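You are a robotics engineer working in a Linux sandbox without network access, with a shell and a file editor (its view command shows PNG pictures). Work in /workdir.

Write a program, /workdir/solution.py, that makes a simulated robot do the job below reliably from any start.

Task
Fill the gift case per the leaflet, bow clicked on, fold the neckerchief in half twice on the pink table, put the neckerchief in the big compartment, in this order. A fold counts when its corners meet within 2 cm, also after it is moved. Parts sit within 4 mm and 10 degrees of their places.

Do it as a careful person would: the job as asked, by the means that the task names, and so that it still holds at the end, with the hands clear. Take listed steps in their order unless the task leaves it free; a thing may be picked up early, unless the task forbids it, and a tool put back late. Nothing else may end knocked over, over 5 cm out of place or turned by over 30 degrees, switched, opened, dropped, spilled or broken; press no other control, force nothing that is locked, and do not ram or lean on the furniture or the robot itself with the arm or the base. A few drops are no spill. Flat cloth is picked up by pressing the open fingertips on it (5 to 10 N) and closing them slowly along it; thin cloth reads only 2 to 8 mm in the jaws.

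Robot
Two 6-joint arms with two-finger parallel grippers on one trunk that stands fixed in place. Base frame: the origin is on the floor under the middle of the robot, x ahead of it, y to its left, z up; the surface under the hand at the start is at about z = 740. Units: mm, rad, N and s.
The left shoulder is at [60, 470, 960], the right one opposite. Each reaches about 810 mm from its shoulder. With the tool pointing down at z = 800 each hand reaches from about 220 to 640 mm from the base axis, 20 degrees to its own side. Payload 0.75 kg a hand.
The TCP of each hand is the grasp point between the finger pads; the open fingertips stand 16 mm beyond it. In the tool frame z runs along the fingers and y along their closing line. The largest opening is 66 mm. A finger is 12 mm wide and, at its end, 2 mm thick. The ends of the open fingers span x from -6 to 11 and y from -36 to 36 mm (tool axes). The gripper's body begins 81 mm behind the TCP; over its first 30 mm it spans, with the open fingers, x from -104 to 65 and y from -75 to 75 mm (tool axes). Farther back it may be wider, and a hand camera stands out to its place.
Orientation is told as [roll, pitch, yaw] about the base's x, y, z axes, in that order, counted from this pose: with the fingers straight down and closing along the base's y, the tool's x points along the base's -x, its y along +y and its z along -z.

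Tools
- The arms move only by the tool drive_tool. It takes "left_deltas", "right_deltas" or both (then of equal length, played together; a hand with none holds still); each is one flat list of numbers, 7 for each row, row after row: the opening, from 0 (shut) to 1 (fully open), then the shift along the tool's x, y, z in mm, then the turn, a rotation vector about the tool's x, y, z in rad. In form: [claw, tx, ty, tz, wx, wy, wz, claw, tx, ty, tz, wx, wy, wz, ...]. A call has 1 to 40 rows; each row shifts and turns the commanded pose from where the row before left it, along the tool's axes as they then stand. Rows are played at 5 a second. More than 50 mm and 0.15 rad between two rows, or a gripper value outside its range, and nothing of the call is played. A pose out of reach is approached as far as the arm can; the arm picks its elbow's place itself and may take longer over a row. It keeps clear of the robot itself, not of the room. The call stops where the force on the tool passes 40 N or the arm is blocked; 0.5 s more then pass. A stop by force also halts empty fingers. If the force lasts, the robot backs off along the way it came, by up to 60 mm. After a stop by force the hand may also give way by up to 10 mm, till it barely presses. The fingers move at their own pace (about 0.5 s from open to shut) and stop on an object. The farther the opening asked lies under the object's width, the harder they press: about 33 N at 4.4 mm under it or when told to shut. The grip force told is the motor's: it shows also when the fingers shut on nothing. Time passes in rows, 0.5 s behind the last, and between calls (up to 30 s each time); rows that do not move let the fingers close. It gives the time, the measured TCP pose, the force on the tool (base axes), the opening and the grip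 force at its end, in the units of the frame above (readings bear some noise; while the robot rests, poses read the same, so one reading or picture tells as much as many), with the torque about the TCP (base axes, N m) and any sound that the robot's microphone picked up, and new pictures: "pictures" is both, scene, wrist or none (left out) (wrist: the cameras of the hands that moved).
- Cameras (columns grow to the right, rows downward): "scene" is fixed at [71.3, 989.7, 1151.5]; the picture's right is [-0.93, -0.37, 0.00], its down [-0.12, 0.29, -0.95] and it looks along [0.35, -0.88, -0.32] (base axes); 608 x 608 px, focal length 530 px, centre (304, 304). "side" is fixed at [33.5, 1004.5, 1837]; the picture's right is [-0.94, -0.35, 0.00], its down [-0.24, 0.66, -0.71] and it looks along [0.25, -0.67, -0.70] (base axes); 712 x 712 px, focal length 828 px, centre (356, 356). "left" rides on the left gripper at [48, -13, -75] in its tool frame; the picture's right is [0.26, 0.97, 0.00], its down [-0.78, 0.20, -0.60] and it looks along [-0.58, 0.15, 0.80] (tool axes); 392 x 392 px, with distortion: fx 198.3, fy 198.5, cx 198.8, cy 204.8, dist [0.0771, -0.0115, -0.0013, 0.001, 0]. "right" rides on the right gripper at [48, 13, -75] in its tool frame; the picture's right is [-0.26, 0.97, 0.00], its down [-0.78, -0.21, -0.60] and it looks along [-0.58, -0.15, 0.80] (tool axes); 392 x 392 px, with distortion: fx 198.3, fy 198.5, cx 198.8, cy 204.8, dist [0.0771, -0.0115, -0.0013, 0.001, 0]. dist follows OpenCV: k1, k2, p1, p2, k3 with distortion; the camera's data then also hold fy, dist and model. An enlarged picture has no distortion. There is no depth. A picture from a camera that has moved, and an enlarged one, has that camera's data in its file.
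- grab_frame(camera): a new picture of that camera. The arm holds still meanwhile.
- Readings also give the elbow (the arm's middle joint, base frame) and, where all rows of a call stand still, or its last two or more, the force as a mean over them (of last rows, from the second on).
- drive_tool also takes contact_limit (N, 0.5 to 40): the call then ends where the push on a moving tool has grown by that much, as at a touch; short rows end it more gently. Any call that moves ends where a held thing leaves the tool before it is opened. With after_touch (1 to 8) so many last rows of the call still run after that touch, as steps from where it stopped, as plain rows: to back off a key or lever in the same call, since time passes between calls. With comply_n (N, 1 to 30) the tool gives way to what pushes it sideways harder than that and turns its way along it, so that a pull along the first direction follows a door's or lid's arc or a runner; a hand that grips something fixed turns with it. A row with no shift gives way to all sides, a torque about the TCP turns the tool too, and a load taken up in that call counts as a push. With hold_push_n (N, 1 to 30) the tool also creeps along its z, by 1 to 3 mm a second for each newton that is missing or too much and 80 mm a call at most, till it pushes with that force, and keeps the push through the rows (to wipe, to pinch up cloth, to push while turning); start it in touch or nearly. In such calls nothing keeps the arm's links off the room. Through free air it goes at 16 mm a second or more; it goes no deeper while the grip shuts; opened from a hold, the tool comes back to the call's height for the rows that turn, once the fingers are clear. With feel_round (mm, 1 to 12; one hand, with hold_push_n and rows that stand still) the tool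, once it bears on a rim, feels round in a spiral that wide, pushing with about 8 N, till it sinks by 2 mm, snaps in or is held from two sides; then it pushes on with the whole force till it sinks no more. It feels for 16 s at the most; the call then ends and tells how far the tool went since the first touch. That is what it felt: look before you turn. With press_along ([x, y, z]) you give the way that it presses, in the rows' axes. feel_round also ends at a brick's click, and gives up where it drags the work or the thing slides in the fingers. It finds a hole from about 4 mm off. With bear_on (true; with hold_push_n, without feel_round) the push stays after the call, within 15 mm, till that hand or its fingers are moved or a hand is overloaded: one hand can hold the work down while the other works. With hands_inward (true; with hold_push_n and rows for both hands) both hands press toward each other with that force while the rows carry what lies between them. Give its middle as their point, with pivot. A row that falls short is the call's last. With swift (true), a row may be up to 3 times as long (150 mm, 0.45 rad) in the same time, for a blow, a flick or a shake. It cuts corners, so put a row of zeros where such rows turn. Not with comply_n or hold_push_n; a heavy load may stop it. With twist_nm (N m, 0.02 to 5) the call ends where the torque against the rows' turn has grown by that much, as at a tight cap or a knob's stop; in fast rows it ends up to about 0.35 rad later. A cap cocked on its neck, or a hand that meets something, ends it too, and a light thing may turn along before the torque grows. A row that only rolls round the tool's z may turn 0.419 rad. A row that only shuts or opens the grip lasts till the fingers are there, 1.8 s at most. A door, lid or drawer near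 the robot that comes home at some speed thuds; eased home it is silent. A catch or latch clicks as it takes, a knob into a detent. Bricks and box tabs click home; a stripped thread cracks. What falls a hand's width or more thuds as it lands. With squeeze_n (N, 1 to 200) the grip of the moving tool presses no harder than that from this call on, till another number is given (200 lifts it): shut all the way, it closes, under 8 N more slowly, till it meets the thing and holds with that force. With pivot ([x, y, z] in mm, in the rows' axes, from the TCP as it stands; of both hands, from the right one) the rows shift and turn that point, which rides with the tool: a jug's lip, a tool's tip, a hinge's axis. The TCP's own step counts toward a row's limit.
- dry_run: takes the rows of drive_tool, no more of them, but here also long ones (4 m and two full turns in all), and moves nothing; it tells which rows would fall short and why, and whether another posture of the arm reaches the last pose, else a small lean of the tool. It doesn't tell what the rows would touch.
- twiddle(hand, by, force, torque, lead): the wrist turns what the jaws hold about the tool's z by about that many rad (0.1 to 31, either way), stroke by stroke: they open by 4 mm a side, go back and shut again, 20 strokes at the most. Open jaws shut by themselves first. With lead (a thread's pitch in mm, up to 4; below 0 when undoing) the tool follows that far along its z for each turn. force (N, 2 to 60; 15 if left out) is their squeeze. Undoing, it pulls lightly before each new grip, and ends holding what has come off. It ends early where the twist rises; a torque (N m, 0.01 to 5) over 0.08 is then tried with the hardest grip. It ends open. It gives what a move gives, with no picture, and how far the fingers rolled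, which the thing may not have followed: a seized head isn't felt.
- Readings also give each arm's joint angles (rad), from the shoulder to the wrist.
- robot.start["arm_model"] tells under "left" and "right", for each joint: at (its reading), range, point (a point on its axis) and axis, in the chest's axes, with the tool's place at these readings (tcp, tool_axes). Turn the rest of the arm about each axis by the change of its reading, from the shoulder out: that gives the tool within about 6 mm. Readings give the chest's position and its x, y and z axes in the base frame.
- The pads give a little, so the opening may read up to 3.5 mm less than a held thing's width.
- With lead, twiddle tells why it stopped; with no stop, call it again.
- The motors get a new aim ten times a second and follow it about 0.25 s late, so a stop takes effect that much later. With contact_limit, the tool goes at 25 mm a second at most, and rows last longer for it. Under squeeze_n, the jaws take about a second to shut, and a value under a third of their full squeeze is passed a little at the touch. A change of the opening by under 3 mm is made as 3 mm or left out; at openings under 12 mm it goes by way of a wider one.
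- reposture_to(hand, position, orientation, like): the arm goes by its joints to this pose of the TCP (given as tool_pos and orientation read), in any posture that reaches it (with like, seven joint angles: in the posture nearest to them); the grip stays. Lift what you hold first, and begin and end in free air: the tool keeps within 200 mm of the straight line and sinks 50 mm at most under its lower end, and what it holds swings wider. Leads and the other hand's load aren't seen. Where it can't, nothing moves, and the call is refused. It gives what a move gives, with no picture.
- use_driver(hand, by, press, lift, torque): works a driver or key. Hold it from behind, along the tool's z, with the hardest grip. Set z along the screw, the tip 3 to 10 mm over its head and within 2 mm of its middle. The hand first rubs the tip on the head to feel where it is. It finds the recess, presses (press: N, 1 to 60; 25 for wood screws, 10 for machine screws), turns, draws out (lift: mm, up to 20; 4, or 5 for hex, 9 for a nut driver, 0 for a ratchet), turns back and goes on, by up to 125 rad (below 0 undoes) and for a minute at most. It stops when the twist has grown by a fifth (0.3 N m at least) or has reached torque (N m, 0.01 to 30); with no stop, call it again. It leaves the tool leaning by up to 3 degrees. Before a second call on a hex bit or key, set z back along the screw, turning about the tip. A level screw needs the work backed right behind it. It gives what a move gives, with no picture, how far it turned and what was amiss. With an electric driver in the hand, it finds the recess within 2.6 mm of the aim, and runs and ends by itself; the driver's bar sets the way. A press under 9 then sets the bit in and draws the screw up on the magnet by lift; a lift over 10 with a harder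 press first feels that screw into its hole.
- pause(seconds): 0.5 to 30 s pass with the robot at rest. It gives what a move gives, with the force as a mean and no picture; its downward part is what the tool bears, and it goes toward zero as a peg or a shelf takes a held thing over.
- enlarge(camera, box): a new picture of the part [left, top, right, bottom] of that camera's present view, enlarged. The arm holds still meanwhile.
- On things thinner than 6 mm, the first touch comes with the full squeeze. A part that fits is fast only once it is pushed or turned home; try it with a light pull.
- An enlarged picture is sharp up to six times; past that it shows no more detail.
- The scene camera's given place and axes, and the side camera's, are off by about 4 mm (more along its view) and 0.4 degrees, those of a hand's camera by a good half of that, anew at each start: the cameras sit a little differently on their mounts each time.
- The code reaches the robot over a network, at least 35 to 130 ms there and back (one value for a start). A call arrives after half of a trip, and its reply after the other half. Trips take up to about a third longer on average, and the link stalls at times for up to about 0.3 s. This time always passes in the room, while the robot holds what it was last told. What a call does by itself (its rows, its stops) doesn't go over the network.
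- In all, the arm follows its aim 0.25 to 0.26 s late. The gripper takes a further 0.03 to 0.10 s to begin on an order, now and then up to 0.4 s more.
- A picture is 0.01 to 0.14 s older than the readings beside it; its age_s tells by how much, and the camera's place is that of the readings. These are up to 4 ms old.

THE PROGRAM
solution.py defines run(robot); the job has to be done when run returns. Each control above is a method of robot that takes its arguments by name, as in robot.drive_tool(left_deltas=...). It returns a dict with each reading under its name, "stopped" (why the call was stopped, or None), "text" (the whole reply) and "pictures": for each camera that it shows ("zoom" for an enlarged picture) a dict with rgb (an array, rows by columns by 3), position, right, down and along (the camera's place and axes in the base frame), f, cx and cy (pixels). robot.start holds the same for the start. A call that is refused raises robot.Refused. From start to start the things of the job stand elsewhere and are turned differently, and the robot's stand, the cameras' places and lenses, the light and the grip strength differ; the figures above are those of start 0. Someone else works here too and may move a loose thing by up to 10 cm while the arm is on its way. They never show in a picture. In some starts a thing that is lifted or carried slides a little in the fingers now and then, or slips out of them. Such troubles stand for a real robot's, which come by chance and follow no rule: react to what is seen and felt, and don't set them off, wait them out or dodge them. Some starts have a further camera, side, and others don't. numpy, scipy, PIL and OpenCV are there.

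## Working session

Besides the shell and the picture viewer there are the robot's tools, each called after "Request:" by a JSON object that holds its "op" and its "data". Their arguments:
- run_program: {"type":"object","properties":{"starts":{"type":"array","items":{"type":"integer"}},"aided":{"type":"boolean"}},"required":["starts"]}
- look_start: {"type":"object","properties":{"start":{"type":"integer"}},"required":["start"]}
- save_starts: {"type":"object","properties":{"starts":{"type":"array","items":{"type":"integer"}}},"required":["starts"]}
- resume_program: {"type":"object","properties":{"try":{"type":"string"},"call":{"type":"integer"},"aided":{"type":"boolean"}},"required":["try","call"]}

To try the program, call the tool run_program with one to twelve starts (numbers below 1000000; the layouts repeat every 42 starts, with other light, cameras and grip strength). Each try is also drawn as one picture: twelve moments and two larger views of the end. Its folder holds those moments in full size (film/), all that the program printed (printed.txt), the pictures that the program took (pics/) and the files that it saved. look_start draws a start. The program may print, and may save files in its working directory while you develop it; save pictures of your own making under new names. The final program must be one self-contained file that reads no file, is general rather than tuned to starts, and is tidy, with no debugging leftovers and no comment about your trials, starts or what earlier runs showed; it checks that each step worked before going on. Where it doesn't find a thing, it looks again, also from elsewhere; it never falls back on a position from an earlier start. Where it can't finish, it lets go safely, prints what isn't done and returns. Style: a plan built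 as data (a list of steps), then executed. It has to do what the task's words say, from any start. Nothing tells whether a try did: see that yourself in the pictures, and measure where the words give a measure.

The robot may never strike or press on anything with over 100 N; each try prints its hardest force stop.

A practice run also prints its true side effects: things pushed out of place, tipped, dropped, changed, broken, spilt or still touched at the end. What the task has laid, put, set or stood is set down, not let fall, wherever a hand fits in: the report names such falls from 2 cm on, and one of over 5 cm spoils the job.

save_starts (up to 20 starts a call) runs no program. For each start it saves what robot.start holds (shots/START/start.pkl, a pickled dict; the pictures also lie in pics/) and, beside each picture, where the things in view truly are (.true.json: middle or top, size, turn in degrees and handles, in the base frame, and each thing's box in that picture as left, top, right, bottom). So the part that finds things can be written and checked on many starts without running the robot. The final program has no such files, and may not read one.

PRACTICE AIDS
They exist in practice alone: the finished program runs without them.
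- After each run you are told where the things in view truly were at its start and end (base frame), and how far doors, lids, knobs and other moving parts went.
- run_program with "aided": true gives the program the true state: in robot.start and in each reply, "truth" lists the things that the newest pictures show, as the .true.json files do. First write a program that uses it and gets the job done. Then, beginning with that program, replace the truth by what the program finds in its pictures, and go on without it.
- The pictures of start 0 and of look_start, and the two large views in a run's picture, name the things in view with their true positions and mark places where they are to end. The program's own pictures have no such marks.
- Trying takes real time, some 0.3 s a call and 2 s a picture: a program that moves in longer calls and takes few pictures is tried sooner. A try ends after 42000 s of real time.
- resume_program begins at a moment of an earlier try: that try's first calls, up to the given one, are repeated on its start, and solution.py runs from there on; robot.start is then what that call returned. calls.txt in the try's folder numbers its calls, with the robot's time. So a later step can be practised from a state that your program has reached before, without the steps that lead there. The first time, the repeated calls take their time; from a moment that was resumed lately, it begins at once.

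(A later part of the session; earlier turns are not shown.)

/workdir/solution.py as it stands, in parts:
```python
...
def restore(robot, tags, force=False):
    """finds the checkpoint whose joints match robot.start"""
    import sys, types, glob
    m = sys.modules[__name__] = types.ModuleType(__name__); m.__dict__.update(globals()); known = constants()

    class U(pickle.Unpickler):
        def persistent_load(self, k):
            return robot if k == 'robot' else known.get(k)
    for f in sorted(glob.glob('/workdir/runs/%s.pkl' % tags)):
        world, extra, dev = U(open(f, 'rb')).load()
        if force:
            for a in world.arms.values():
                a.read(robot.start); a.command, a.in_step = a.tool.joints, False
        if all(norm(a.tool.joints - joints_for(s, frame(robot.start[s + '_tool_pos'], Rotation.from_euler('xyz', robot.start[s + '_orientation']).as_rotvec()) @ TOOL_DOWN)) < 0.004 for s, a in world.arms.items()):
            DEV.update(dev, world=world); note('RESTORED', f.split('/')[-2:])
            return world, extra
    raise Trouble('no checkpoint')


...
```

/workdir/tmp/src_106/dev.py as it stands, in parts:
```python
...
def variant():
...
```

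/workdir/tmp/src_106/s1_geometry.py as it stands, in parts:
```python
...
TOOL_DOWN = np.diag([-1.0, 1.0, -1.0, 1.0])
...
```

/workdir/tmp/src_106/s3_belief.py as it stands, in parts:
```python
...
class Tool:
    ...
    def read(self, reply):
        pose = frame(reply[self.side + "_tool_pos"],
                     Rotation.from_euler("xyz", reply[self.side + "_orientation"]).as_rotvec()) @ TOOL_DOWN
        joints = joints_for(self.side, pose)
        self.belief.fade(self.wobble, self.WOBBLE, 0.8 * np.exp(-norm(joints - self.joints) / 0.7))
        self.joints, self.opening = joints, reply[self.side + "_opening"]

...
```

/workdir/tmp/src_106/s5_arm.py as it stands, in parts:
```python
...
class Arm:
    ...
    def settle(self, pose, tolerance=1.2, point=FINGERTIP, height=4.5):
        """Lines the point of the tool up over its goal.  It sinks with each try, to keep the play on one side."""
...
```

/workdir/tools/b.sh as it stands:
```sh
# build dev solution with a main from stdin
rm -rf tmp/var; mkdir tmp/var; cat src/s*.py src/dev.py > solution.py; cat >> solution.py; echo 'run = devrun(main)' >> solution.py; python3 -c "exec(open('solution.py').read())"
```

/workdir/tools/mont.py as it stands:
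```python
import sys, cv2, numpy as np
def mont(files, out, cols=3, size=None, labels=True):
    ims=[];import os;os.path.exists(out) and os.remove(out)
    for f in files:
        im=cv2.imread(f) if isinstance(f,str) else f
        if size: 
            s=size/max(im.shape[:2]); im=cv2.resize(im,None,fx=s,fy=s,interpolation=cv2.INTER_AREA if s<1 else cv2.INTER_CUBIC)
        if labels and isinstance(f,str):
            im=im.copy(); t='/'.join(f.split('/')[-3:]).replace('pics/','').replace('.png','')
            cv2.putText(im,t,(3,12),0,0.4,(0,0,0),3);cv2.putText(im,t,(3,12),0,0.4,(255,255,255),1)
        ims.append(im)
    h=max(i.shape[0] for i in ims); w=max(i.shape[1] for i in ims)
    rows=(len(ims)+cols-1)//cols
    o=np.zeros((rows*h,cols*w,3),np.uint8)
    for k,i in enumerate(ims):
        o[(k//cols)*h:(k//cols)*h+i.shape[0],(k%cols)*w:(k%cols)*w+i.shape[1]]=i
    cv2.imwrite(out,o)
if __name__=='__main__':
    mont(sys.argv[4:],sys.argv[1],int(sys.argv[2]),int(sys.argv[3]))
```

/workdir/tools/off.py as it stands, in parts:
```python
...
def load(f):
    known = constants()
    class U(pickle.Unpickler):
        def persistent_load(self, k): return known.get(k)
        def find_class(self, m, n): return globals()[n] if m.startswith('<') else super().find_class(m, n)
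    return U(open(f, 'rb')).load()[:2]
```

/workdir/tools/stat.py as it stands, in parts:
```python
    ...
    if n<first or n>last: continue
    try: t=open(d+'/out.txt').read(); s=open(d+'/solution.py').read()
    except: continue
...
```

```bash
cd /workdir && cat > tools/gath.py <<'E'
import glob,re,sys,pickle,numpy as np
rows=[]
for d in sorted(glob.glob('runs/*')):
    if int(d[5:8])<int(sys.argv[1]): continue
    try: t=open(d+'/out.txt').read(); log=pickle.load(open(d+'/log.pkl','rb'))
    except Exception: continue
    for m in re.finditer(r'(\d+) CORNER left (\S+)\n(?:.*settle.*\n|.*touch right.*\n)+\d+ touch left (.*)\n\d+ CHECKPOINT press(\d) (\d+)',t):
        c=int(m.group(5)); rs=[r for n,k,r in log[c:c+6] if 'left_deltas' in k][:4]
        if 'FORCED' in t[m.end():m.end()+90] or len(rs)<4: continue
        rows.append((m.group(4),rs[3]['left_opening'],d[5:].replace('start',''),[r['left_opening'] for r in rs[1:3]],m.group(2),re.sub(' +',' ',m.group(3)),np.round(rs[0]['left_tool_pos'][:2]).tolist(),rs[0]['left_orientation'][1],round(rs[1]['left_orientation'][0]-rs[0]['left_orientation'][0],3),round(rs[1]['left_tool_pos'][2]-rs[0]['left_tool_pos'][2],1),rs[1]['left_ft_force'][2]))
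for f in '12':
    R=sorted(r for r in rows if r[0]==f); print('fold',f,len(R),[r[1] for r in R])
    for r in R[:7]+R[-3:]: print(*r[1:])
E
python3 tools/gath.py 90
```

```text
fold 1 21 [0.0, 0.0, 0.2, 1.0, 1.2, 1.5, 1.5, 1.6, 1.7, 1.7, 1.7, 1.7, 1.8, 1.8, 1.8, 1.8, 1.8, 1.8, 1.8, 1.8, 1.9]
0.0 099_1 [0.5, 0.0] [[0,-2,0]] [ 0.6 -1.4 0.4] [-1.1 0.8 -8.8] [ 1.3 -2.1 11.4] [290.0, -168.0] -0.459 0.165 2.5 5.1
0.0 109_17 [1.0, 1.0] [[-1,-3,0]] [-0.4 -0.7 0.2] [ 4.1 -2.5 10. ] [-0.2 -1.3 15.2] [259.0, -166.0] -0.412 0.151 0.3 5.0
0.2 109_18 [1.7, 1.0] [[-1,-2,0]] [ 0.5 -0.2 0.3] [ 0.6 -0.3 -2.4] [-1.7 4.2 14.1] [264.0, -167.0] -0.435 0.155 0.3 6.5
1.0 105_63 [1.6, 1.3] [[1,-1,0]] [-1.6 -0.2 1. ] [ 2.3 0.7 -2.8] [-0.7 1.1 14. ] [289.0, -159.0] -0.429 0.161 0.7 6.6
1.2 109_25 [1.7, 1.6] [[0,-1,0]] [1.3 0.3 0.6] [ 1.9 -3. 0.1] [ 1.8 -1.9 15.4] [280.0, -160.0] -0.434 0.159 -1.0 6.4
1.5 105_46 [1.5, 1.5] [[0,0,0]] [ 1.6 -1.4 0.1] [-6.2 1.6 -4.9] [-1.4 2.7 15.9] [302.0, -168.0] -0.492 0.163 -1.2 5.2
1.5 105_56 [1.9, 1.5] [[1,-1,0]] [ 1.5 -1.3 0.6] [-0.1 -3.8 -0.4] [ 0.1 0.1 14.8] [289.0, -170.0] -0.478 0.167 1.3 0.9
1.8 109_17 [1.8, 1.8] [[-2,-1,6]] [ 0.4 -0.8 0.2] [ -1.9 -11.8 3.2] [ 1.9 -4.7 12.7] [289.0, -168.0] -0.511 0.157 0.0 4.2
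1.8 109_2 [1.8, 1.8] [[-4,-3,3]] [ 1.4 -1.4 0.2] [ -1.8 -11.6 -2.8] [-1. 3.3 15.3] [330.0, -152.0] -0.485 0.164 -0.1 5.2
1.9 100_27 [1.9, 1.9] [[0,1,0]] [ 0.3 -1.6 0.2] [-0.3 3.1 4.3] [-1.3 4.2 13.8] [296.0, -172.0] -0.499 0.161 -1.5 1.6
fold 2 11 [0.0, 1.6, 1.7, 1.8, 1.8, 1.8, 1.8, 1.9, 1.9, 1.9, 2.1]
0.0 105_67 [1.8, 1.8] [] [ 1.1 -2. 0.4] [-4.8 -8.2 -1.8] [-1.7 5.2 13.9] [277.0, -167.0] -0.459 0.146 -0.9 6.8
1.6 105_63 [1.9, 1.9] [] [-0.5 0.2 0.8] [ 0.9 -3.2 -9.2] [-1.4 1.1 11.7] [297.0, -163.0] -0.473 0.166 0.8 7.4
1.7 099_0 [1.7, 1.7] [] [ 1.8 -2.2 0.4] [-2.3 -2.8 -5.1] [-2.4 9.2 15.6] [304.0, -166.0] -0.483 0.161 -0.1 6.2
1.8 105_46 [1.8, 1.8] [] [-1.1 -1.7 0. ] [ 5.8 -3.2 -3. ] [-1.6 5.9 13.3] [300.0, -161.0] -0.459 0.16 -1.4 5.8
1.8 105_58 [1.4, 1.8] [] [ 1. 1.1 -0.2] [ -1.2 5.1 -11.4] [ 1.3 -2.9 12.4] [293.0, -165.0] -0.464 0.159 1.5 6.9
1.8 109_2 [1.8, 1.8] [] [0.8 0.8 0.2] [-2.9 -5.4 -7.3] [ 1.1 -1.9 14.7] [300.0, -156.0] -0.468 0.161 -0.1 5.4
1.8 109_25 [1.9, 1.8] [] [ 1.3 -0.7 0.4] [-10. -7.8 -19.3] [ 1.5 -3.6 11.3] [287.0, -167.0] -0.49 0.155 -0.7 3.1
1.9 109_25 [1.8, 1.9] [] [ 1.6 -1.8 0.2] [ -3.7 -4.9 -11.1] [ 0.5 -2.1 15. ] [286.0, -162.0] -0.497 0.159 -0.8 5.3
1.9 109_9 [1.9, 1.9] [] [-0.6 -0.7 -0. ] [ 0.9 -3.3 -6.8] [ 0.7 -3.5 15.8] [270.0, -165.0] -0.484 0.155 1.7 4.0
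2.1 105_67 [2.6, 2.1] [] [-0.7 0.2 0.2] [ 3.1 -2.8 -1.8] [ 1.8 -6.5 13.4] [292.0, -170.0] -0.534 0.159 -0.7 5.9
```

```bash
cd /workdir && python3 - <<'E'
import glob,re,collections
by=collections.OrderedDict()
for d in sorted(glob.glob('runs/*')):
    if int(d[5:8])<58: continue
    try: t=open(d+'/out.txt').read(); s=open(d+'/solution.py').read()
    except Exception: continue
    if 'RESTORED' in t: continue
    m=re.findall(r'TEST (.*)',t)
    if not m: continue
    key=(re.findall(r'Fold\(1, ([^}]*})',s) or [''])[0].replace('"',''),(re.findall(r'tilt = min(.*)',s) or [''])[0],(re.findall(r'OUTSIDE.*= (.*)',s) or [''])[0],(re.findall(r'creep=([\d.]+)',s) or [''])[0]
    v=re.findall(r'\(([\d.]+), [\d.]+\)',m[0])
    by.setdefault(key,[]).append((d[5:8],v))
for k,v in by.items(): print(k,v[0][0],v[-1][0],'\n  R',' '.join(x[1][0] for x in v if x[1]),'\n  L',' '.join(x[1][-1] for x in v if len(x[1])>1))
E
```

```text
('34, {left: 21, right: 17}', '((1 + 0.5 * self.layers - 0.7 * opening / self.opening) / opening, 0.17)', '7, 12', '0.5') 058 081 
  R  
  L 
('34, {left: 21, right: 17}', '((1 + 0.5 * self.layers - 0.7 * width / self.opening) / width, 0.17)', '7, 12', '0.5') 087 109 
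  R 1.8 1.5 1.8 1.6 1.8 1.8 1.8 1.7 1.7 1.7 
  L 1.5 1.5 1.8 1.0 1.8 1.8 1.8 1.2 1.7 1.7
```

```bash
cd /workdir && python3 - <<'E'
import glob,re,pickle,numpy as np
out={}
for d in sorted(glob.glob('runs/*')):
    if int(d[5:8])<56: continue
    try: t=open(d+'/out.txt').read(); log=pickle.load(open(d+'/log.pkl','rb'))
    except Exception: continue
    if 'RESTORED' in t: continue
    i=next((i for i,(n,k,r) in enumerate(log) if k.get('squeeze_n')==200 and 'left_deltas' in k and 'right_deltas' in k),None)
    if i is None: continue
    rs=[r for n,k,r in log[i:i+12] if 'left_deltas' in k and 'right_deltas' in k]
    up=next((r for r in rs if r['left_tool_pos'][2]>rs[0]['left_tool_pos'][2]+12),rs[-1])
    out.setdefault(d[5:8],[]).append('%.0f>%.0f/%.0f'%(10*rs[0]['left_opening'],10*up['left_opening'],10*up['right_opening']))
for k,v in out.items(): print(k,*v)
E
```

```text
058 18>18/18 16>16/16 17>17/17 18>15/18 17>17/17 18>18/18
059 16>16/18 19>19/19 17>17/17 15>12/15 17>17/17 18>18/14
060 18>18/18 16>16/16 17>17/17 15>15/15 17>17/17 18>18/18
062 18>18/18 16>16/16 17>17/17 0>0/18 17>0/17 16>0/18
063 16>16/16 15>15/17 14>14/17 16>16/16 19>16/19 16>16/16
064 17>17/16 17>17/17 18>17/17 17>17/17 17>17/17 16>15/16
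066 0>0/18 17>16/17 13>12/18 16>16/14 17>17/17 17>17/17
068 18>18/0 14>14/17 18>18/18 17>17/19 18>18/18 12>12/17
069 18>18/18 18>16/18 16>16/16 18>18/16 14>7/18 17>17/17
070 17>17/19 16>16/16 10>10/0 18>18/18 17>17/17 11>8/16
078 18>0/8 24>18/6
080 8>3/17 19>19/16 10>10/18 17>17/17 18>18/13 18>18/16
081 15>15/15 17>17/17 17>17/17 205>205/191 15>13/18 16>14/16
082 16>16/18
083 17>17/16
084 316>190/211
085 17>17/16
086 19>19/18
087 18>17/17 15>7/19 18>16/18 18>18/18 17>17/17 16>16/16
088 18>18/18
089 20>20/18
090 18>18/18
091 18>18/18
092 18>18/18
093 18>18/18
094 20>20/16
095 18>18/18
096 18>22/18
098 115>14/14
100 17>17/16 18>18/16 17>17/18 16>16/18 19>19/15 18>18/18
105 15>15/18 19>15/15 18>18/18 16>10/16 18>18/18
109 10>0/14 17>2/17 0>0/18 17>12/17 17>17/17 17>17/17
```

```bash
cd /workdir && cat > tmp/step.py <<'E'
def main(robot):
    for run in ('109_start17', '109_start18'):
        log = pickle.load(open('/workdir/runs/%s/log.pkl' % run, 'rb'))
        if norm(np.subtract(log[74][2]['left_tool_pos'], robot.start['left_tool_pos'])) < 1: break
    k = log[75][1]; n = 0
    for a, b in ((0, 0), (0, 4), (4, 7), (7, 9), (9, 10), (10, 14)):
        if b:
            r = robot.drive_tool(left_deltas=k['left_deltas'][7 * a:7 * b], right_deltas=k['right_deltas'][7 * a:7 * b], squeeze_n=200)
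            print(b, r['left_opening'], r['left_tool_pos'], r['left_orientation'], r['left_ft_force'], r['stopped'])
        for s in ('left', 'right'):
            cv2.imwrite('%s%d.jpg' % (s[0], n), robot.enlarge(camera=s, box=[120, 100, 300, 280] if s == 'left' else [100, 100, 280, 280])['pictures']['zoom']['rgb'][..., ::-1])
        n += 1
E
sh tools/b.sh < tmp/step.py
```

```text
(no output)
```

Request:
{"op": "resume_program", "data": {"try": "109_start17", "call": 74}}

```text
start 17: the program ran to its end; ended at 138 s after 17 calls; force stops 0; side effects: wg scarf is still touched; picture: runs/110_start17/film.png
truly, at the start (base frame, mm): long divider middle [415.0, 202.0, 765.0], turned 0.0 degrees; short divider middle [285.0, 333.0, 765.0], turned -90.0 degrees; short divider middle [285.0, 297.0, 765.0], turned -90.0 degrees; short divider middle [285.0, 261.0, 765.0], turned -90.0 degrees; greeting card middle [285.0, 369.0, 767.0], turned 0.0 degrees; soap box middle [437.0, 489.0, 779.0], turned 96.0 degrees; rose water bottle middle [450.0, 307.0, 785.0], turned -84.0 degrees; amber oil bottle middle [458.0, 409.0, 785.0], turned 64.0 degrees; incense box middle [650.0, 324.0, 779.0], turned 66.0 degrees; red bow middle [556.0, 283.0, 752.0], turned -3.0 degrees; neckerchief middle [465.0, -291.0, 740.0], its own corners [[280.0, -138.0, 740.0], [313.0, -476.0, 740.0], [651.0, -443.0, 740.0], [618.0, -106.0, 743.0]], 100% lying open; pink table top [580.0, -70.0, 740.0], turned -90.0 degrees; big compartment top [447.0, 45.0, 746.0], turned -90.0 degrees; gift case middle [415.0, 45.0, 765.0], turned -90.0 degrees; gift case leaflet middle [695.0, -72.0, 873.0], turned -89.0 degrees
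truly, at the end (base frame, mm): long divider middle [415.0, 202.0, 765.0], turned 0.0 degrees; short divider middle [285.0, 333.0, 765.0], turned -90.0 degrees; short divider middle [285.0, 297.0, 765.0], turned -90.0 degrees; short divider middle [285.0, 261.0, 765.0], turned -90.0 degrees; greeting card middle [285.0, 369.0, 767.0], turned 0.0 degrees; soap box middle [437.0, 489.0, 779.0], turned 96.0 degrees; rose water bottle middle [450.0, 307.0, 785.0], turned -84.0 degrees; amber oil bottle middle [458.0, 409.0, 785.0], turned 64.0 degrees; incense box middle [650.0, 324.0, 779.0], turned 66.0 degrees; red bow middle [556.0, 283.0, 752.0], turned -3.0 degrees; neckerchief middle [408.0, -316.0, 741.0], its own corners [[266.0, -160.0, 743.0], [278.0, -483.0, 745.0], [583.0, -478.0, 740.0], [568.0, -139.0, 740.0]], 97% lying open; pink table top [580.0, -70.0, 740.0], turned -90.0 degrees; big compartment top [426.0, 66.0, 746.0], turned -90.0 degrees; gift case middle [395.0, 66.0, 765.0], turned -90.0 degrees; gift case leaflet middle [695.0, -72.0, 873.0], turned -89.0 degrees
```

```bash
cd /workdir && cat runs/110_*/out.txt; python3 tools/mont.py tmp/m.png 6 240 runs/110_*/l?.jpg runs/110_*/r?.jpg
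```

```text
4 26.2 [258.5, -165.5, 758.5] [0.061, -0.409, -1.602] [0.8, -4.2, 8.6] None
7 17.8 [260.1, -165.1, 759.1] [0.096, -0.409, -1.613] [-0.9, 0.7, 2.9] None
9 9.8 [260.9, -164.1, 759.0] [0.107, -0.399, -1.62] [-1.5, 6.1, 1.3] stopped in row 2 (right hand): the held thing left the tool; the commanded pose is now the measured one
10 1.0 [263.9, -166.4, 759.0] [0.15, -0.407, -1.643] [2.1, -5.9, 3.3] None
14 1.0 [263.7, -166.6, 758.9] [0.168, -0.401, -1.649] [1.4, -7.8, 3.7] None
real 32.55278825759888 cpu 0.573921331
```

View /workdir/tmp/m.png

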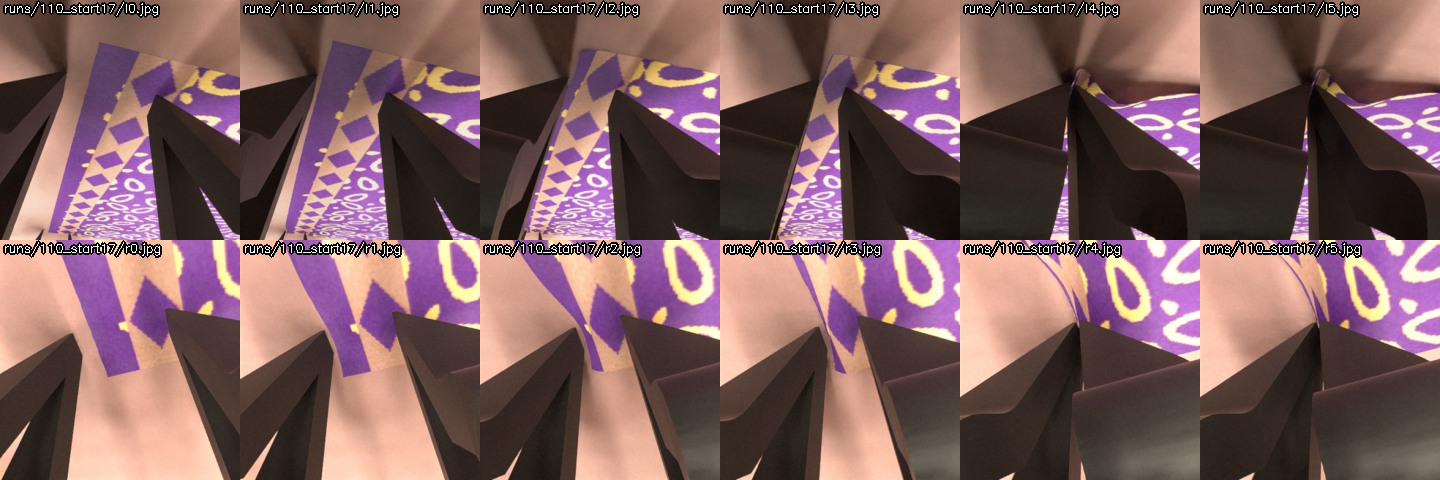

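```bash
cd /workdir && cat > tmp/step.py <<'E'
def main(robot):
    for run, c in (('109_start17', 74), ('109_start18', 74), ('099_start1', 71)):
        log = pickle.load(open('/workdir/runs/%s/log.pkl' % run, 'rb'))
        if norm(np.subtract(log[c][2]['left_tool_pos'], robot.start['left_tool_pos'])) < 1: break
    v = VARS[variant()]
    R = Rotation.from_euler('xyz', robot.start['left_orientation']).as_matrix() @ TOOL_DOWN[:3, :3]
    k = dict(log[c + 1][1]); rows = np.reshape(k['left_deltas'], (-1, 7)).copy()
    a, b = v[3:5]
    rows[a:b, 1:4] += R.T @ np.array(v[:3]) / (b - a)
    k['left_deltas'] = rows.ravel().tolist(); out = []
    for n, kk in enumerate([k] + [x[1] for x in log[c + 2:c + 4] if x[0] == 'drive_tool']):
        r = robot.drive_tool(**kk); out += [(r['left_opening'], r['left_finger_force'], r['stopped'])]
        cv2.imwrite('l%d.jpg' % n, robot.enlarge(camera='left', box=[120, 100, 300, 280])['pictures']['zoom']['rgb'][..., ::-1])
    print(run, v, out)
VARS = [(0, -6, 0, 3, 12), (0, -6, 0, 3, 12), (4, 0, 0, 1, 10), (4, 0, 0, 1, 10)]
E
sh tools/b.sh < tmp/step.py
```

```text
(no output)
```

Request:
{"op": "resume_program", "data": {"try": "109_start17", "call": 74}}

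```text
start 17: the program ran to its end; ended at 138 s after 6 calls; force stops 0; side effects: wg scarf is still touched; picture: runs/111_start17/film.png
truly, at the start (base frame, mm): long divider middle [415.0, 202.0, 765.0], turned 0.0 degrees; short divider middle [285.0, 333.0, 765.0], turned -90.0 degrees; short divider middle [285.0, 297.0, 765.0], turned -90.0 degrees; short divider middle [285.0, 261.0, 765.0], turned -90.0 degrees; greeting card middle [285.0, 369.0, 767.0], turned 0.0 degrees; soap box middle [437.0, 489.0, 779.0], turned 96.0 degrees; rose water bottle middle [450.0, 307.0, 785.0], turned -84.0 degrees; amber oil bottle middle [458.0, 409.0, 785.0], turned 64.0 degrees; incense box middle [650.0, 324.0, 779.0], turned 66.0 degrees; red bow middle [556.0, 283.0, 752.0], turned -3.0 degrees; neckerchief middle [465.0, -291.0, 740.0], its own corners [[280.0, -138.0, 740.0], [313.0, -476.0, 740.0], [651.0, -443.0, 740.0], [618.0, -106.0, 743.0]], 100% lying open; pink table top [580.0, -70.0, 740.0], turned -90.0 degrees; big compartment top [447.0, 45.0, 746.0], turned -90.0 degrees; gift case middle [415.0, 45.0, 765.0], turned -90.0 degrees; gift case leaflet middle [695.0, -72.0, 873.0], turned -89.0 degrees
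truly, at the end (base frame, mm): long divider middle [415.0, 202.0, 765.0], turned 0.0 degrees; short divider middle [285.0, 333.0, 765.0], turned -90.0 degrees; short divider middle [285.0, 297.0, 765.0], turned -90.0 degrees; short divider middle [285.0, 261.0, 765.0], turned -90.0 degrees; greeting card middle [285.0, 369.0, 767.0], turned 0.0 degrees; soap box middle [437.0, 489.0, 779.0], turned 96.0 degrees; rose water bottle middle [450.0, 307.0, 785.0], turned -84.0 degrees; amber oil bottle middle [458.0, 409.0, 785.0], turned 64.0 degrees; incense box middle [650.0, 324.0, 779.0], turned 66.0 degrees; red bow middle [556.0, 283.0, 752.0], turned -3.0 degrees; neckerchief middle [416.0, -325.0, 741.0], its own corners [[264.0, -155.0, 740.0], [282.0, -479.0, 768.0], [579.0, -500.0, 740.0], [590.0, -161.0, 740.0]], 99% lying open; pink table top [580.0, -70.0, 740.0], turned -90.0 degrees; big compartment top [426.0, 66.0, 746.0], turned -90.0 degrees; gift case middle [395.0, 66.0, 765.0], turned -90.0 degrees; gift case leaflet middle [695.0, -72.0, 873.0], turned -89.0 degrees
```

Request:
{"op": "resume_program", "data": {"try": "109_start18", "call": 74}}

```text
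start 18: the program ran to its end; ended at 136 s after 6 calls; force stops 0; side effects: wg scarf is still touched; picture: runs/112_start18/film.png
truly, at the start (base frame, mm): long divider middle [415.0, 202.0, 765.0], turned 0.0 degrees; short divider middle [285.0, 333.0, 765.0], turned -90.0 degrees; short divider middle [285.0, 297.0, 765.0], turned -90.0 degrees; short divider middle [285.0, 261.0, 765.0], turned -90.0 degrees; greeting card middle [285.0, 369.0, 767.0], turned 0.0 degrees; soap box middle [613.0, 341.0, 779.0], turned -69.0 degrees; rose water bottle middle [410.0, 388.0, 785.0], turned 171.0 degrees; amber oil bottle middle [331.0, 481.0, 785.0], turned -145.0 degrees; incense box middle [415.0, 261.0, 779.0], turned -44.0 degrees; red bow middle [520.0, 366.0, 752.0], turned 172.0 degrees; neckerchief middle [404.0, -292.0, 740.0], its own corners [[263.0, -97.0, 740.0], [209.0, -433.0, 740.0], [545.0, -487.0, 740.0], [599.0, -151.0, 740.0]], 100% lying open; pink table top [580.0, -70.0, 740.0], turned -90.0 degrees; big compartment top [447.0, 45.0, 746.0], turned -90.0 degrees; gift case middle [415.0, 45.0, 765.0], turned -90.0 degrees; gift case leaflet middle [720.0, 29.0, 873.0], turned -92.0 degrees
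truly, at the end (base frame, mm): long divider middle [415.0, 202.0, 765.0], turned 0.0 degrees; short divider middle [285.0, 333.0, 765.0], turned -90.0 degrees; short divider middle [285.0, 297.0, 765.0], turned -90.0 degrees; short divider middle [285.0, 261.0, 765.0], turned -90.0 degrees; greeting card middle [285.0, 369.0, 767.0], turned 0.0 degrees; soap box middle [613.0, 341.0, 779.0], turned -69.0 degrees; rose water bottle middle [410.0, 388.0, 785.0], turned 171.0 degrees; amber oil bottle middle [331.0, 481.0, 785.0], turned -145.0 degrees; incense box middle [415.0, 261.0, 779.0], turned -44.0 degrees; red bow middle [520.0, 366.0, 752.0], turned 172.0 degrees; neckerchief middle [417.0, -317.0, 743.0], its own corners [[274.0, -164.0, 774.0], [288.0, -478.0, 773.0], [591.0, -481.0, 740.0], [579.0, -141.0, 740.0]], 97% lying open; pink table top [580.0, -70.0, 740.0], turned -90.0 degrees; big compartment top [428.0, 63.0, 746.0], turned -90.0 degrees; gift case middle [396.0, 63.0, 765.0], turned -90.0 degrees
```

```bash
cd /workdir && grep -h start runs/11[12]_*/out.txt; python3 tools/mont.py tmp/m.png 6 240 runs/11[12]_*/l?.jpg
```

```text
109_start17 (0, -6, 0, 3, 12) [(0.0, 25.8, None), (0.0, 26.1, None), (0.0, 26.2, None)]
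109_start18 (0, -6, 0, 3, 12) [(1.3, 14.3, None), (1.3, 14.2, None), (1.1, 13.1, None)]
```

View /workdir/tmp/m.png

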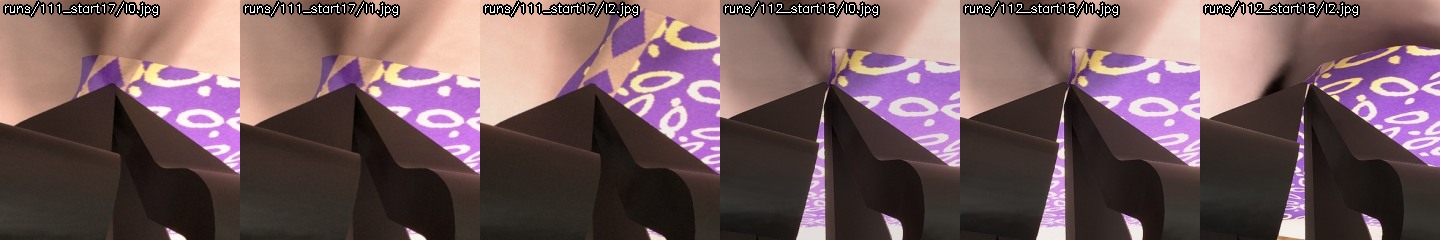

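```bash
cd /workdir && sed -i 's/^VARS = .*/VARS = [(0, 0, -9, 1, 6)] * 3/' tmp/step.py; sh tools/b.sh < tmp/step.py
```

```text
(no output)
```

Request:
{"op": "resume_program", "data": {"try": "109_start17", "call": 74}}

```text
start 17: the program ran to its end; ended at 138 s after 6 calls; force stops 0; side effects: wg scarf is still touched; picture: runs/113_start17/film.png
truly, at the start (base frame, mm): long divider middle [415.0, 202.0, 765.0], turned 0.0 degrees; short divider middle [285.0, 333.0, 765.0], turned -90.0 degrees; short divider middle [285.0, 297.0, 765.0], turned -90.0 degrees; short divider middle [285.0, 261.0, 765.0], turned -90.0 degrees; greeting card middle [285.0, 369.0, 767.0], turned 0.0 degrees; soap box middle [437.0, 489.0, 779.0], turned 96.0 degrees; rose water bottle middle [450.0, 307.0, 785.0], turned -84.0 degrees; amber oil bottle middle [458.0, 409.0, 785.0], turned 64.0 degrees; incense box middle [650.0, 324.0, 779.0], turned 66.0 degrees; red bow middle [556.0, 283.0, 752.0], turned -3.0 degrees; neckerchief middle [465.0, -291.0, 740.0], its own corners [[280.0, -138.0, 740.0], [313.0, -476.0, 740.0], [651.0, -443.0, 740.0], [618.0, -106.0, 743.0]], 100% lying open; pink table top [580.0, -70.0, 740.0], turned -90.0 degrees; big compartment top [447.0, 45.0, 746.0], turned -90.0 degrees; gift case middle [415.0, 45.0, 765.0], turned -90.0 degrees; gift case leaflet middle [695.0, -72.0, 873.0], turned -89.0 degrees
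truly, at the end (base frame, mm): long divider middle [415.0, 202.0, 765.0], turned 0.0 degrees; short divider middle [285.0, 333.0, 765.0], turned -90.0 degrees; short divider middle [285.0, 297.0, 765.0], turned -90.0 degrees; short divider middle [285.0, 261.0, 765.0], turned -90.0 degrees; greeting card middle [285.0, 369.0, 767.0], turned 0.0 degrees; soap box middle [437.0, 489.0, 779.0], turned 96.0 degrees; rose water bottle middle [450.0, 307.0, 785.0], turned -84.0 degrees; amber oil bottle middle [458.0, 409.0, 785.0], turned 64.0 degrees; incense box middle [650.0, 324.0, 779.0], turned 66.0 degrees; red bow middle [556.0, 283.0, 752.0], turned -3.0 degrees; neckerchief middle [409.0, -317.0, 742.0], its own corners [[266.0, -155.0, 745.0], [281.0, -481.0, 764.0], [579.0, -484.0, 740.0], [574.0, -145.0, 740.0]], 98% lying open; pink table top [580.0, -70.0, 740.0], turned -90.0 degrees; big compartment top [426.0, 66.0, 746.0], turned -90.0 degrees; gift case middle [395.0, 66.0, 765.0], turned -90.0 degrees; gift case leaflet middle [695.0, -72.0, 873.0], turned -89.0 degrees
```

Request:
{"op": "resume_program", "data": {"try": "109_start18", "call": 74}}

```text
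start 18: the program ran to its end; ended at 136 s after 6 calls; force stops 0; side effects: wg scarf is still touched; picture: runs/114_start18/film.png
truly, at the start (base frame, mm): long divider middle [415.0, 202.0, 765.0], turned 0.0 degrees; short divider middle [285.0, 333.0, 765.0], turned -90.0 degrees; short divider middle [285.0, 297.0, 765.0], turned -90.0 degrees; short divider middle [285.0, 261.0, 765.0], turned -90.0 degrees; greeting card middle [285.0, 369.0, 767.0], turned 0.0 degrees; soap box middle [613.0, 341.0, 779.0], turned -69.0 degrees; rose water bottle middle [410.0, 388.0, 785.0], turned 171.0 degrees; amber oil bottle middle [331.0, 481.0, 785.0], turned -145.0 degrees; incense box middle [415.0, 261.0, 779.0], turned -44.0 degrees; red bow middle [520.0, 366.0, 752.0], turned 172.0 degrees; neckerchief middle [404.0, -292.0, 740.0], its own corners [[263.0, -97.0, 740.0], [209.0, -433.0, 740.0], [545.0, -487.0, 740.0], [599.0, -151.0, 740.0]], 100% lying open; pink table top [580.0, -70.0, 740.0], turned -90.0 degrees; big compartment top [447.0, 45.0, 746.0], turned -90.0 degrees; gift case middle [415.0, 45.0, 765.0], turned -90.0 degrees; gift case leaflet middle [720.0, 29.0, 873.0], turned -92.0 degrees
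truly, at the end (base frame, mm): long divider middle [415.0, 202.0, 765.0], turned 0.0 degrees; short divider middle [285.0, 333.0, 765.0], turned -90.0 degrees; short divider middle [285.0, 297.0, 765.0], turned -90.0 degrees; short divider middle [285.0, 261.0, 765.0], turned -90.0 degrees; greeting card middle [285.0, 369.0, 767.0], turned 0.0 degrees; soap box middle [613.0, 341.0, 779.0], turned -69.0 degrees; rose water bottle middle [410.0, 388.0, 785.0], turned 171.0 degrees; amber oil bottle middle [331.0, 481.0, 785.0], turned -145.0 degrees; incense box middle [415.0, 261.0, 779.0], turned -44.0 degrees; red bow middle [520.0, 366.0, 752.0], turned 172.0 degrees; neckerchief middle [417.0, -313.0, 743.0], its own corners [[274.0, -157.0, 765.0], [288.0, -478.0, 774.0], [590.0, -477.0, 740.0], [579.0, -138.0, 740.0]], 96% lying open; pink table top [580.0, -70.0, 740.0], turned -90.0 degrees; big compartment top [428.0, 63.0, 746.0], turned -90.0 degrees; gift case middle [396.0, 63.0, 765.0], turned -90.0 degrees
```

Request:
{"op": "resume_program", "data": {"try": "099_start1", "call": 71}}

```text
start 1: the program ran to its end; ended at 128 s after 6 calls; force stops 0; side effects: wg scarf is still touched; picture: runs/115_start1/film.png
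truly, at the start (base frame, mm): long divider middle [415.0, 202.0, 765.0], turned 0.0 degrees; short divider middle [285.0, 333.0, 765.0], turned -90.0 degrees; short divider middle [285.0, 297.0, 765.0], turned -90.0 degrees; short divider middle [285.0, 261.0, 765.0], turned -90.0 degrees; greeting card middle [285.0, 369.0, 767.0], turned 0.0 degrees; soap box middle [642.0, 387.0, 779.0], turned -51.0 degrees; rose water bottle middle [327.0, 462.0, 785.0], turned -22.0 degrees; amber oil bottle middle [364.0, 338.0, 785.0], turned 147.0 degrees; incense box middle [543.0, 365.0, 779.0], turned -153.0 degrees; red bow middle [650.0, 154.0, 752.0], turned 178.0 degrees; neckerchief middle [415.0, -256.0, 740.0], its own corners [[257.0, -75.0, 740.0], [234.0, -414.0, 740.0], [573.0, -437.0, 740.0], [596.0, -98.0, 740.0]], 100% lying open; pink table top [580.0, -70.0, 740.0], turned -90.0 degrees; big compartment top [447.0, 45.0, 746.0], turned -90.0 degrees; gift case middle [415.0, 45.0, 765.0], turned -90.0 degrees
truly, at the end (base frame, mm): long divider middle [415.0, 202.0, 765.0], turned 0.0 degrees; short divider middle [285.0, 333.0, 765.0], turned -90.0 degrees; short divider middle [285.0, 297.0, 765.0], turned -90.0 degrees; short divider middle [285.0, 261.0, 765.0], turned -90.0 degrees; greeting card middle [285.0, 369.0, 767.0], turned 0.0 degrees; soap box middle [642.0, 387.0, 779.0], turned -51.0 degrees; rose water bottle middle [327.0, 462.0, 785.0], turned -22.0 degrees; amber oil bottle middle [364.0, 338.0, 785.0], turned 147.0 degrees; incense box middle [543.0, 365.0, 779.0], turned -153.0 degrees; red bow middle [650.0, 154.0, 752.0], turned 178.0 degrees; neckerchief middle [476.0, -263.0, 742.0], its own corners [[310.0, -153.0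, 786.0], [367.0, -468.0, 740.0], [689.0, -371.0, 740.0], [582.0, -48.0, 740.0]], 98% lying open; pink table top [580.0, -70.0, 740.0], turned -90.0 degrees; big compartment top [428.0, 66.0, 746.0], turned -90.0 degrees; gift case middle [396.0, 66.0, 765.0], turned -90.0 degrees
```

```bash
cd /workdir && grep -h start runs/11[345]_*/out.txt | cut -c1-200
```

```text
109_start17 (0, 0, -9, 1, 6) [(1.8, 6.9, None), (1.4, 17.6, None), (0.0, 25.8, 'stopped in row 7 (left hand): the held thing left the tool; the commanded pose is now the measured one')]
109_start18 (0, 0, -9, 1, 6) [(1.7, 3.2, None), (1.4, 16.5, None), (1.0, 15.3, None)]
099_start1 (0, 0, -9, 1, 6) [(1.8, 1.4, None), (1.8, 1.5, None), (1.8, 1.5, None)]
```

```bash
cd /workdir && wc -l src/*.py && cat src/sb_cloth.py
```

```text
   224 src/dev.py
   125 src/s1_geometry.py
   155 src/s2_shapes.py
   125 src/s3_belief.py
   325 src/s4_vision.py
   147 src/s5_arm.py
   130 src/s6_world.py
    96 src/s7_routes.py
   180 src/s8_parts.py
   351 src/s9_assembly.py
   110 src/sa_sight.py
   192 src/sb_cloth.py
   208 src/sc_folding.py
    60 src/sz_plan.py
  2428 total


# ---------------------------------------------------------------------------------------------
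# Sliding, pinching and carrying the cloth
# ---------------------------------------------------------------------------------------------

LEANS = np.arange(0, 0.9, 0.01)


def on_top(pose, height=0.0, opening=20.0):
    """The tool pose with its lowest fingertip at that height."""
    return raised(pose, height - apply(pose, finger_points(opening))[:, 2].min())


def press_on(arm, pose, force, thickness, level=TABLE_Z):
    """Sets the fingertips on cloth of that thickness; the touch tells how high the hand truly is."""
    arm.settle(raised(pose, 6), 1.5)
    arm.move(raised(pose, thickness - 1.2), step=3)
    arm.push(-force * UP)
    arm.tool.feel_height(arm.tip(), (on_top(arm.pose(), level + thickness, arm.grip) - arm.pose())[2, 3])
    note("touch", arm.side, (arm.pose() - pose)[:3, 3], turn_of(inv(pose) @ arm.pose()) * 1e3, arm.force)  # DEV


def room_round(world, pose, enough):
    """How far the cloth at that pose would be from the other things."""
    edges = apply(raised(pose, 2), surface_points(world.cloth.shape, 10))
    return min([enough] + [shape.distances(apply(inv(place), edges)).min() for shape, place in world.scene(world.cloth)[2:]])


def sliding_way(world, goal):
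    """The cloth's poses on its way to the goal; it first backs off from what it would be pushed against."""
    start = world.cloth.pose()
    turns = [frame((-back, 0, 0)) @ start for back in (0, 20, 40, 60)]
    turn = best_of(turns, lambda turn: min(room_round(world, pose, 4) for pose in between(goal, turn, 8)), 4)
    return [start] + line(start, turn, 6) + line(turn, goal, 6, 0.04)


def slide(world, arm, goal, spot=(0, 0, 0)):
    """Moves the cloth over what it lies on, with the open fingertips pressed on a spot of it."""
    way, room = sliding_way(world, goal), Room(world, arm, [world.cloth], alone=True)

    def cost(hand):
        poses = [pose @ hand for pose in way[::6] + [goal]]
        effort = sum(strain(arm, pose, 30) for pose in poses)
        return effort if effort < np.inf and min(map(room.arm_gap, poses)) > 10 else np.inf

    hand = min((on_top(hand_at(spot, yaw, lean)) for yaw in spins(8) for lean in (0, 0.3, -0.3, 0.6, -0.6)), key=cost)
    if cost(hand) == np.inf:
        raise Trouble("the neckerchief is out of reach")
    make_way(world, arm)
    arm.grip = FULL_OPENING
    travel(world, arm, within_reach(arm, raised(way[0] @ hand, 50)))
    press_on(arm, way[0] @ hand, 2, 0.7, goal[2, 3])
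    arm.push(-2 * UP, [pose @ hand for pose in way[1:]])
    arm.move(within_reach(arm, raised(arm.pose(), 60)), step=12)
    world.cloth.put(None, goal, on_table(6, 0.08))


def smooth(world, arm, spot, tilt=0.013):
    """One fingertip holds the cloth down at the spot; the other, a little higher, strokes it out along the spot's x."""
    hand, openings = frame(turn=(0, -tilt, 0)) @ hand_at((0, 0, 0), -QUARTER), np.linspace(7, 64, 15)
    path = [spot @ frame((opening / 2, 0, tilt * opening / 2)) @ hand for opening in openings]
    make_way(world, arm)
    arm.grip = openings[0]
    travel(world, arm, raised(path[0], 40))
    press_on(arm, path[0], 3, 2, spot[2, 3])
    arm.push(-3 * UP, path, openings)
    arm.move(raised(arm.pose(), 60))


def lay_ready(world, arm, goal, point, will_do=lambda: True):
    """Slides the cloth till a point of it, given in half lengths and widths, lies at the goal."""
    cloth = world.cloth
    for _ in range(5):
        look_at_cloth(world, arm)
        offset = frame(cloth.shape.high * (*point, 0))
        miss = inv(goal) @ cloth.pose() @ offset
        note("STAGE", miss[:2, 3], np.degrees(turn_of(miss)[2]))  # DEV
        if norm(miss[:2, 3]) < 10 and abs(turn_of(miss)[2]) < 0.08 and will_do():
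            return
        slide(world, arm, goal @ inv(offset) @ yawed(-0.12 * turn_of(miss)[2]))  # it turns less than the hand
    raise Trouble("the neckerchief does not come to lie right")


def lean_into_reach(arm, pose):
    """The pose, leaned about its fingertips towards or away from the shoulder as little as it takes."""
    tip = apply(pose, FINGERTIP)
    axis = unit(np.cross(tip - SHOULDERS[arm.side], UP))
    leans = sorted(np.r_[LEANS, -LEANS[1:25]], key=abs)
    return best_of((frame(tip, axis * lean) @ frame(-tip) @ pose for lean in leans), arm.leeway, 0.07)


def carry(goals, step=10.0, learn=0.0):
    """Takes the hands to their goals together, the fingertips in straight lines."""
    for _ in range(3):
        count, paths = max(len(line(arm.pose(), goal, step)) for arm, goal in goals.items()), {}
        for arm, goal in goals.items():
            tips = between(arm.pose() @ frame(FINGERTIP), goal @ frame(FINGERTIP), count)
            paths[arm] = [arm.tool.readings_at(lean_into_reach(arm, tip @ frame(-FINGERTIP))) for tip in tips]
        try:
            return drive(paths, {}, learn)
        except Slipped:
            note("CARRY STOP", [arm.tool.opening for arm in goals])  # DEV
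            continue
    raise Trouble("the cloth keeps slipping")


class Pinch:
    """A hold on an edge of the cloth, at a frame whose x points inwards.  The hand is given in that frame."""
    OUTSIDE, FORCE = 7, 12

    def __init__(self, arm, edge, hand, opening, layers, creep=0.5):
        self.arm, self.edge, self.hand, self.opening, self.layers, self.creep = arm, edge, hand, opening, layers, creep

    def spot(self, opening=0.0):
        """Where the middle between the fingers is while they close."""
        return self.edge @ frame((self.opening / 2 - self.OUTSIDE + self.creep * (self.opening - opening) / 2, 0, 0))

    def stroke(self, opening):
        """The hand tilts as it closes, so that the outer finger stays on the table and sweeps up all layers."""
        width = max(opening, 8)
        tilt = min((1 + 0.5 * self.layers - 0.7 * width / self.opening) / width, 0.17)
        return on_top(self.spot(width) @ frame(turn=(0, -tilt, 0)) @ self.hand, TABLE_Z + 0.2, width)

    def above(self, height):
        return raised(self.spot(self.opening) @ self.hand, height)


def holding(arm):
    return not arm.grip and arm.tool.opening > (0.5 if arm.squeeze > 1 else 1.3)


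def gather(pinches):
    """Closes the fingers slowly along the table.  The robot may stop when the cloth slides past them: they go on."""
    for _ in range(4):
        opening = max(pinch.arm.tool.opening for pinch in pinches)
        openings, paths = np.r_[np.linspace(opening, 0, int(opening / 3) + 2)[1:], 0], {}
        for pinch in pinches:
            paths[pinch.arm] = [pinch.arm.bent(pinch.arm.tool.readings_at(pinch.stroke(gap)), -pinch.FORCE * UP)
                                for gap in openings]
        with contextlib.suppress(Slipped):
            drive(paths, dict.fromkeys(paths, openings * (openings > 9)), squeeze_n=200)
            note("SHUT", [(arm.tool.opening, arm.squeeze) for arm in paths])  # DEV
            return play(dict.fromkeys(paths, [[0] * 7] * 4), squeeze_n=15)
    raise Trouble("the cloth keeps slipping")


def pick_up(pinches):
    """Pinches the cloth and lifts it a little.

    Of two layers the crease is taken first: that raises the loose edges, so that the other hand gets both.
    """
    for pinch in pinches:
        pinch.arm.grip = pinch.opening
        pinch.arm.move(pinch.above(28), step=15)
        press_on(pinch.arm, pinch.stroke(pinch.opening), pinch.FORCE, 0.2)
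    checkpoint(DEV["world"], "press%d" % pinches[0].layers, pinches)  # DEV
    for group in [[pinch] for pinch in pinches[::-1]] if pinches[0].layers == 2 else [pinches]:
        gather(group)
        carry({pinch.arm: pinch.spot() @ frame((0, -3 * pinch.arm.sign, 28)) @ pinch.hand for pinch in group}, 5)
        held(DEV["world"], "UP" + group[0].arm.side[0], pinches[0].edge, [pinches[0].arm])  # DEV
        if not all(holding(pinch.arm) for pinch in group):
            release([pinch.arm for pinch in pinches], group[0].opening)
            raise Trouble("the fingers get no hold of the neckerchief")
    for pinch in pinches:
        if not pinch.arm.in_step:
            pinch.arm.resync()
    note("TEST", [pinch.arm.side[0] for pinch in pinches], [(pinch.arm.tool.opening, pinch.arm.squeeze) for pinch in pinches])  # DEV


def release(arms, opening):
    """Lets the pleats go without spreading them, and draws the fingers off along their length."""
    for arm in arms:
        arm.grip = opening
    play({arm: [[opening / FULL_OPENING] + [0] * 6] * 2 for arm in arms})
    for length, step in ((25, 3), (85, 15)):
        carry({arm: arm.pose() @ frame((0, 0, -length)) for arm in arms}, step)


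def put_cloth_down(world):
    """Lowers the hands that are shut on the cloth as far as there is room, and lets it go."""
    rooms = {arm: Room(world, arm, [world.cloth], alone=True) for arm in world.arms.values()
             if not arm.grip and not arm.held}

    def has_room(arm, drop):
        pose = lean_into_reach(arm, raised(arm.pose(), -drop))
        return min(rooms[arm].gap(apply(pose, FINGER_POINTS)), rooms[arm].arm_gap(pose)) > 5

    if any(holding(arm) and arm.tool.opening < 8 for arm in rooms):
        drop = next(drop for drop in itertools.count(0, 5) if not all(has_room(arm, drop + 5) for arm in rooms))
        carry({arm: raised(arm.pose(), -drop) for arm in rooms})
        release(rooms, 16)
```

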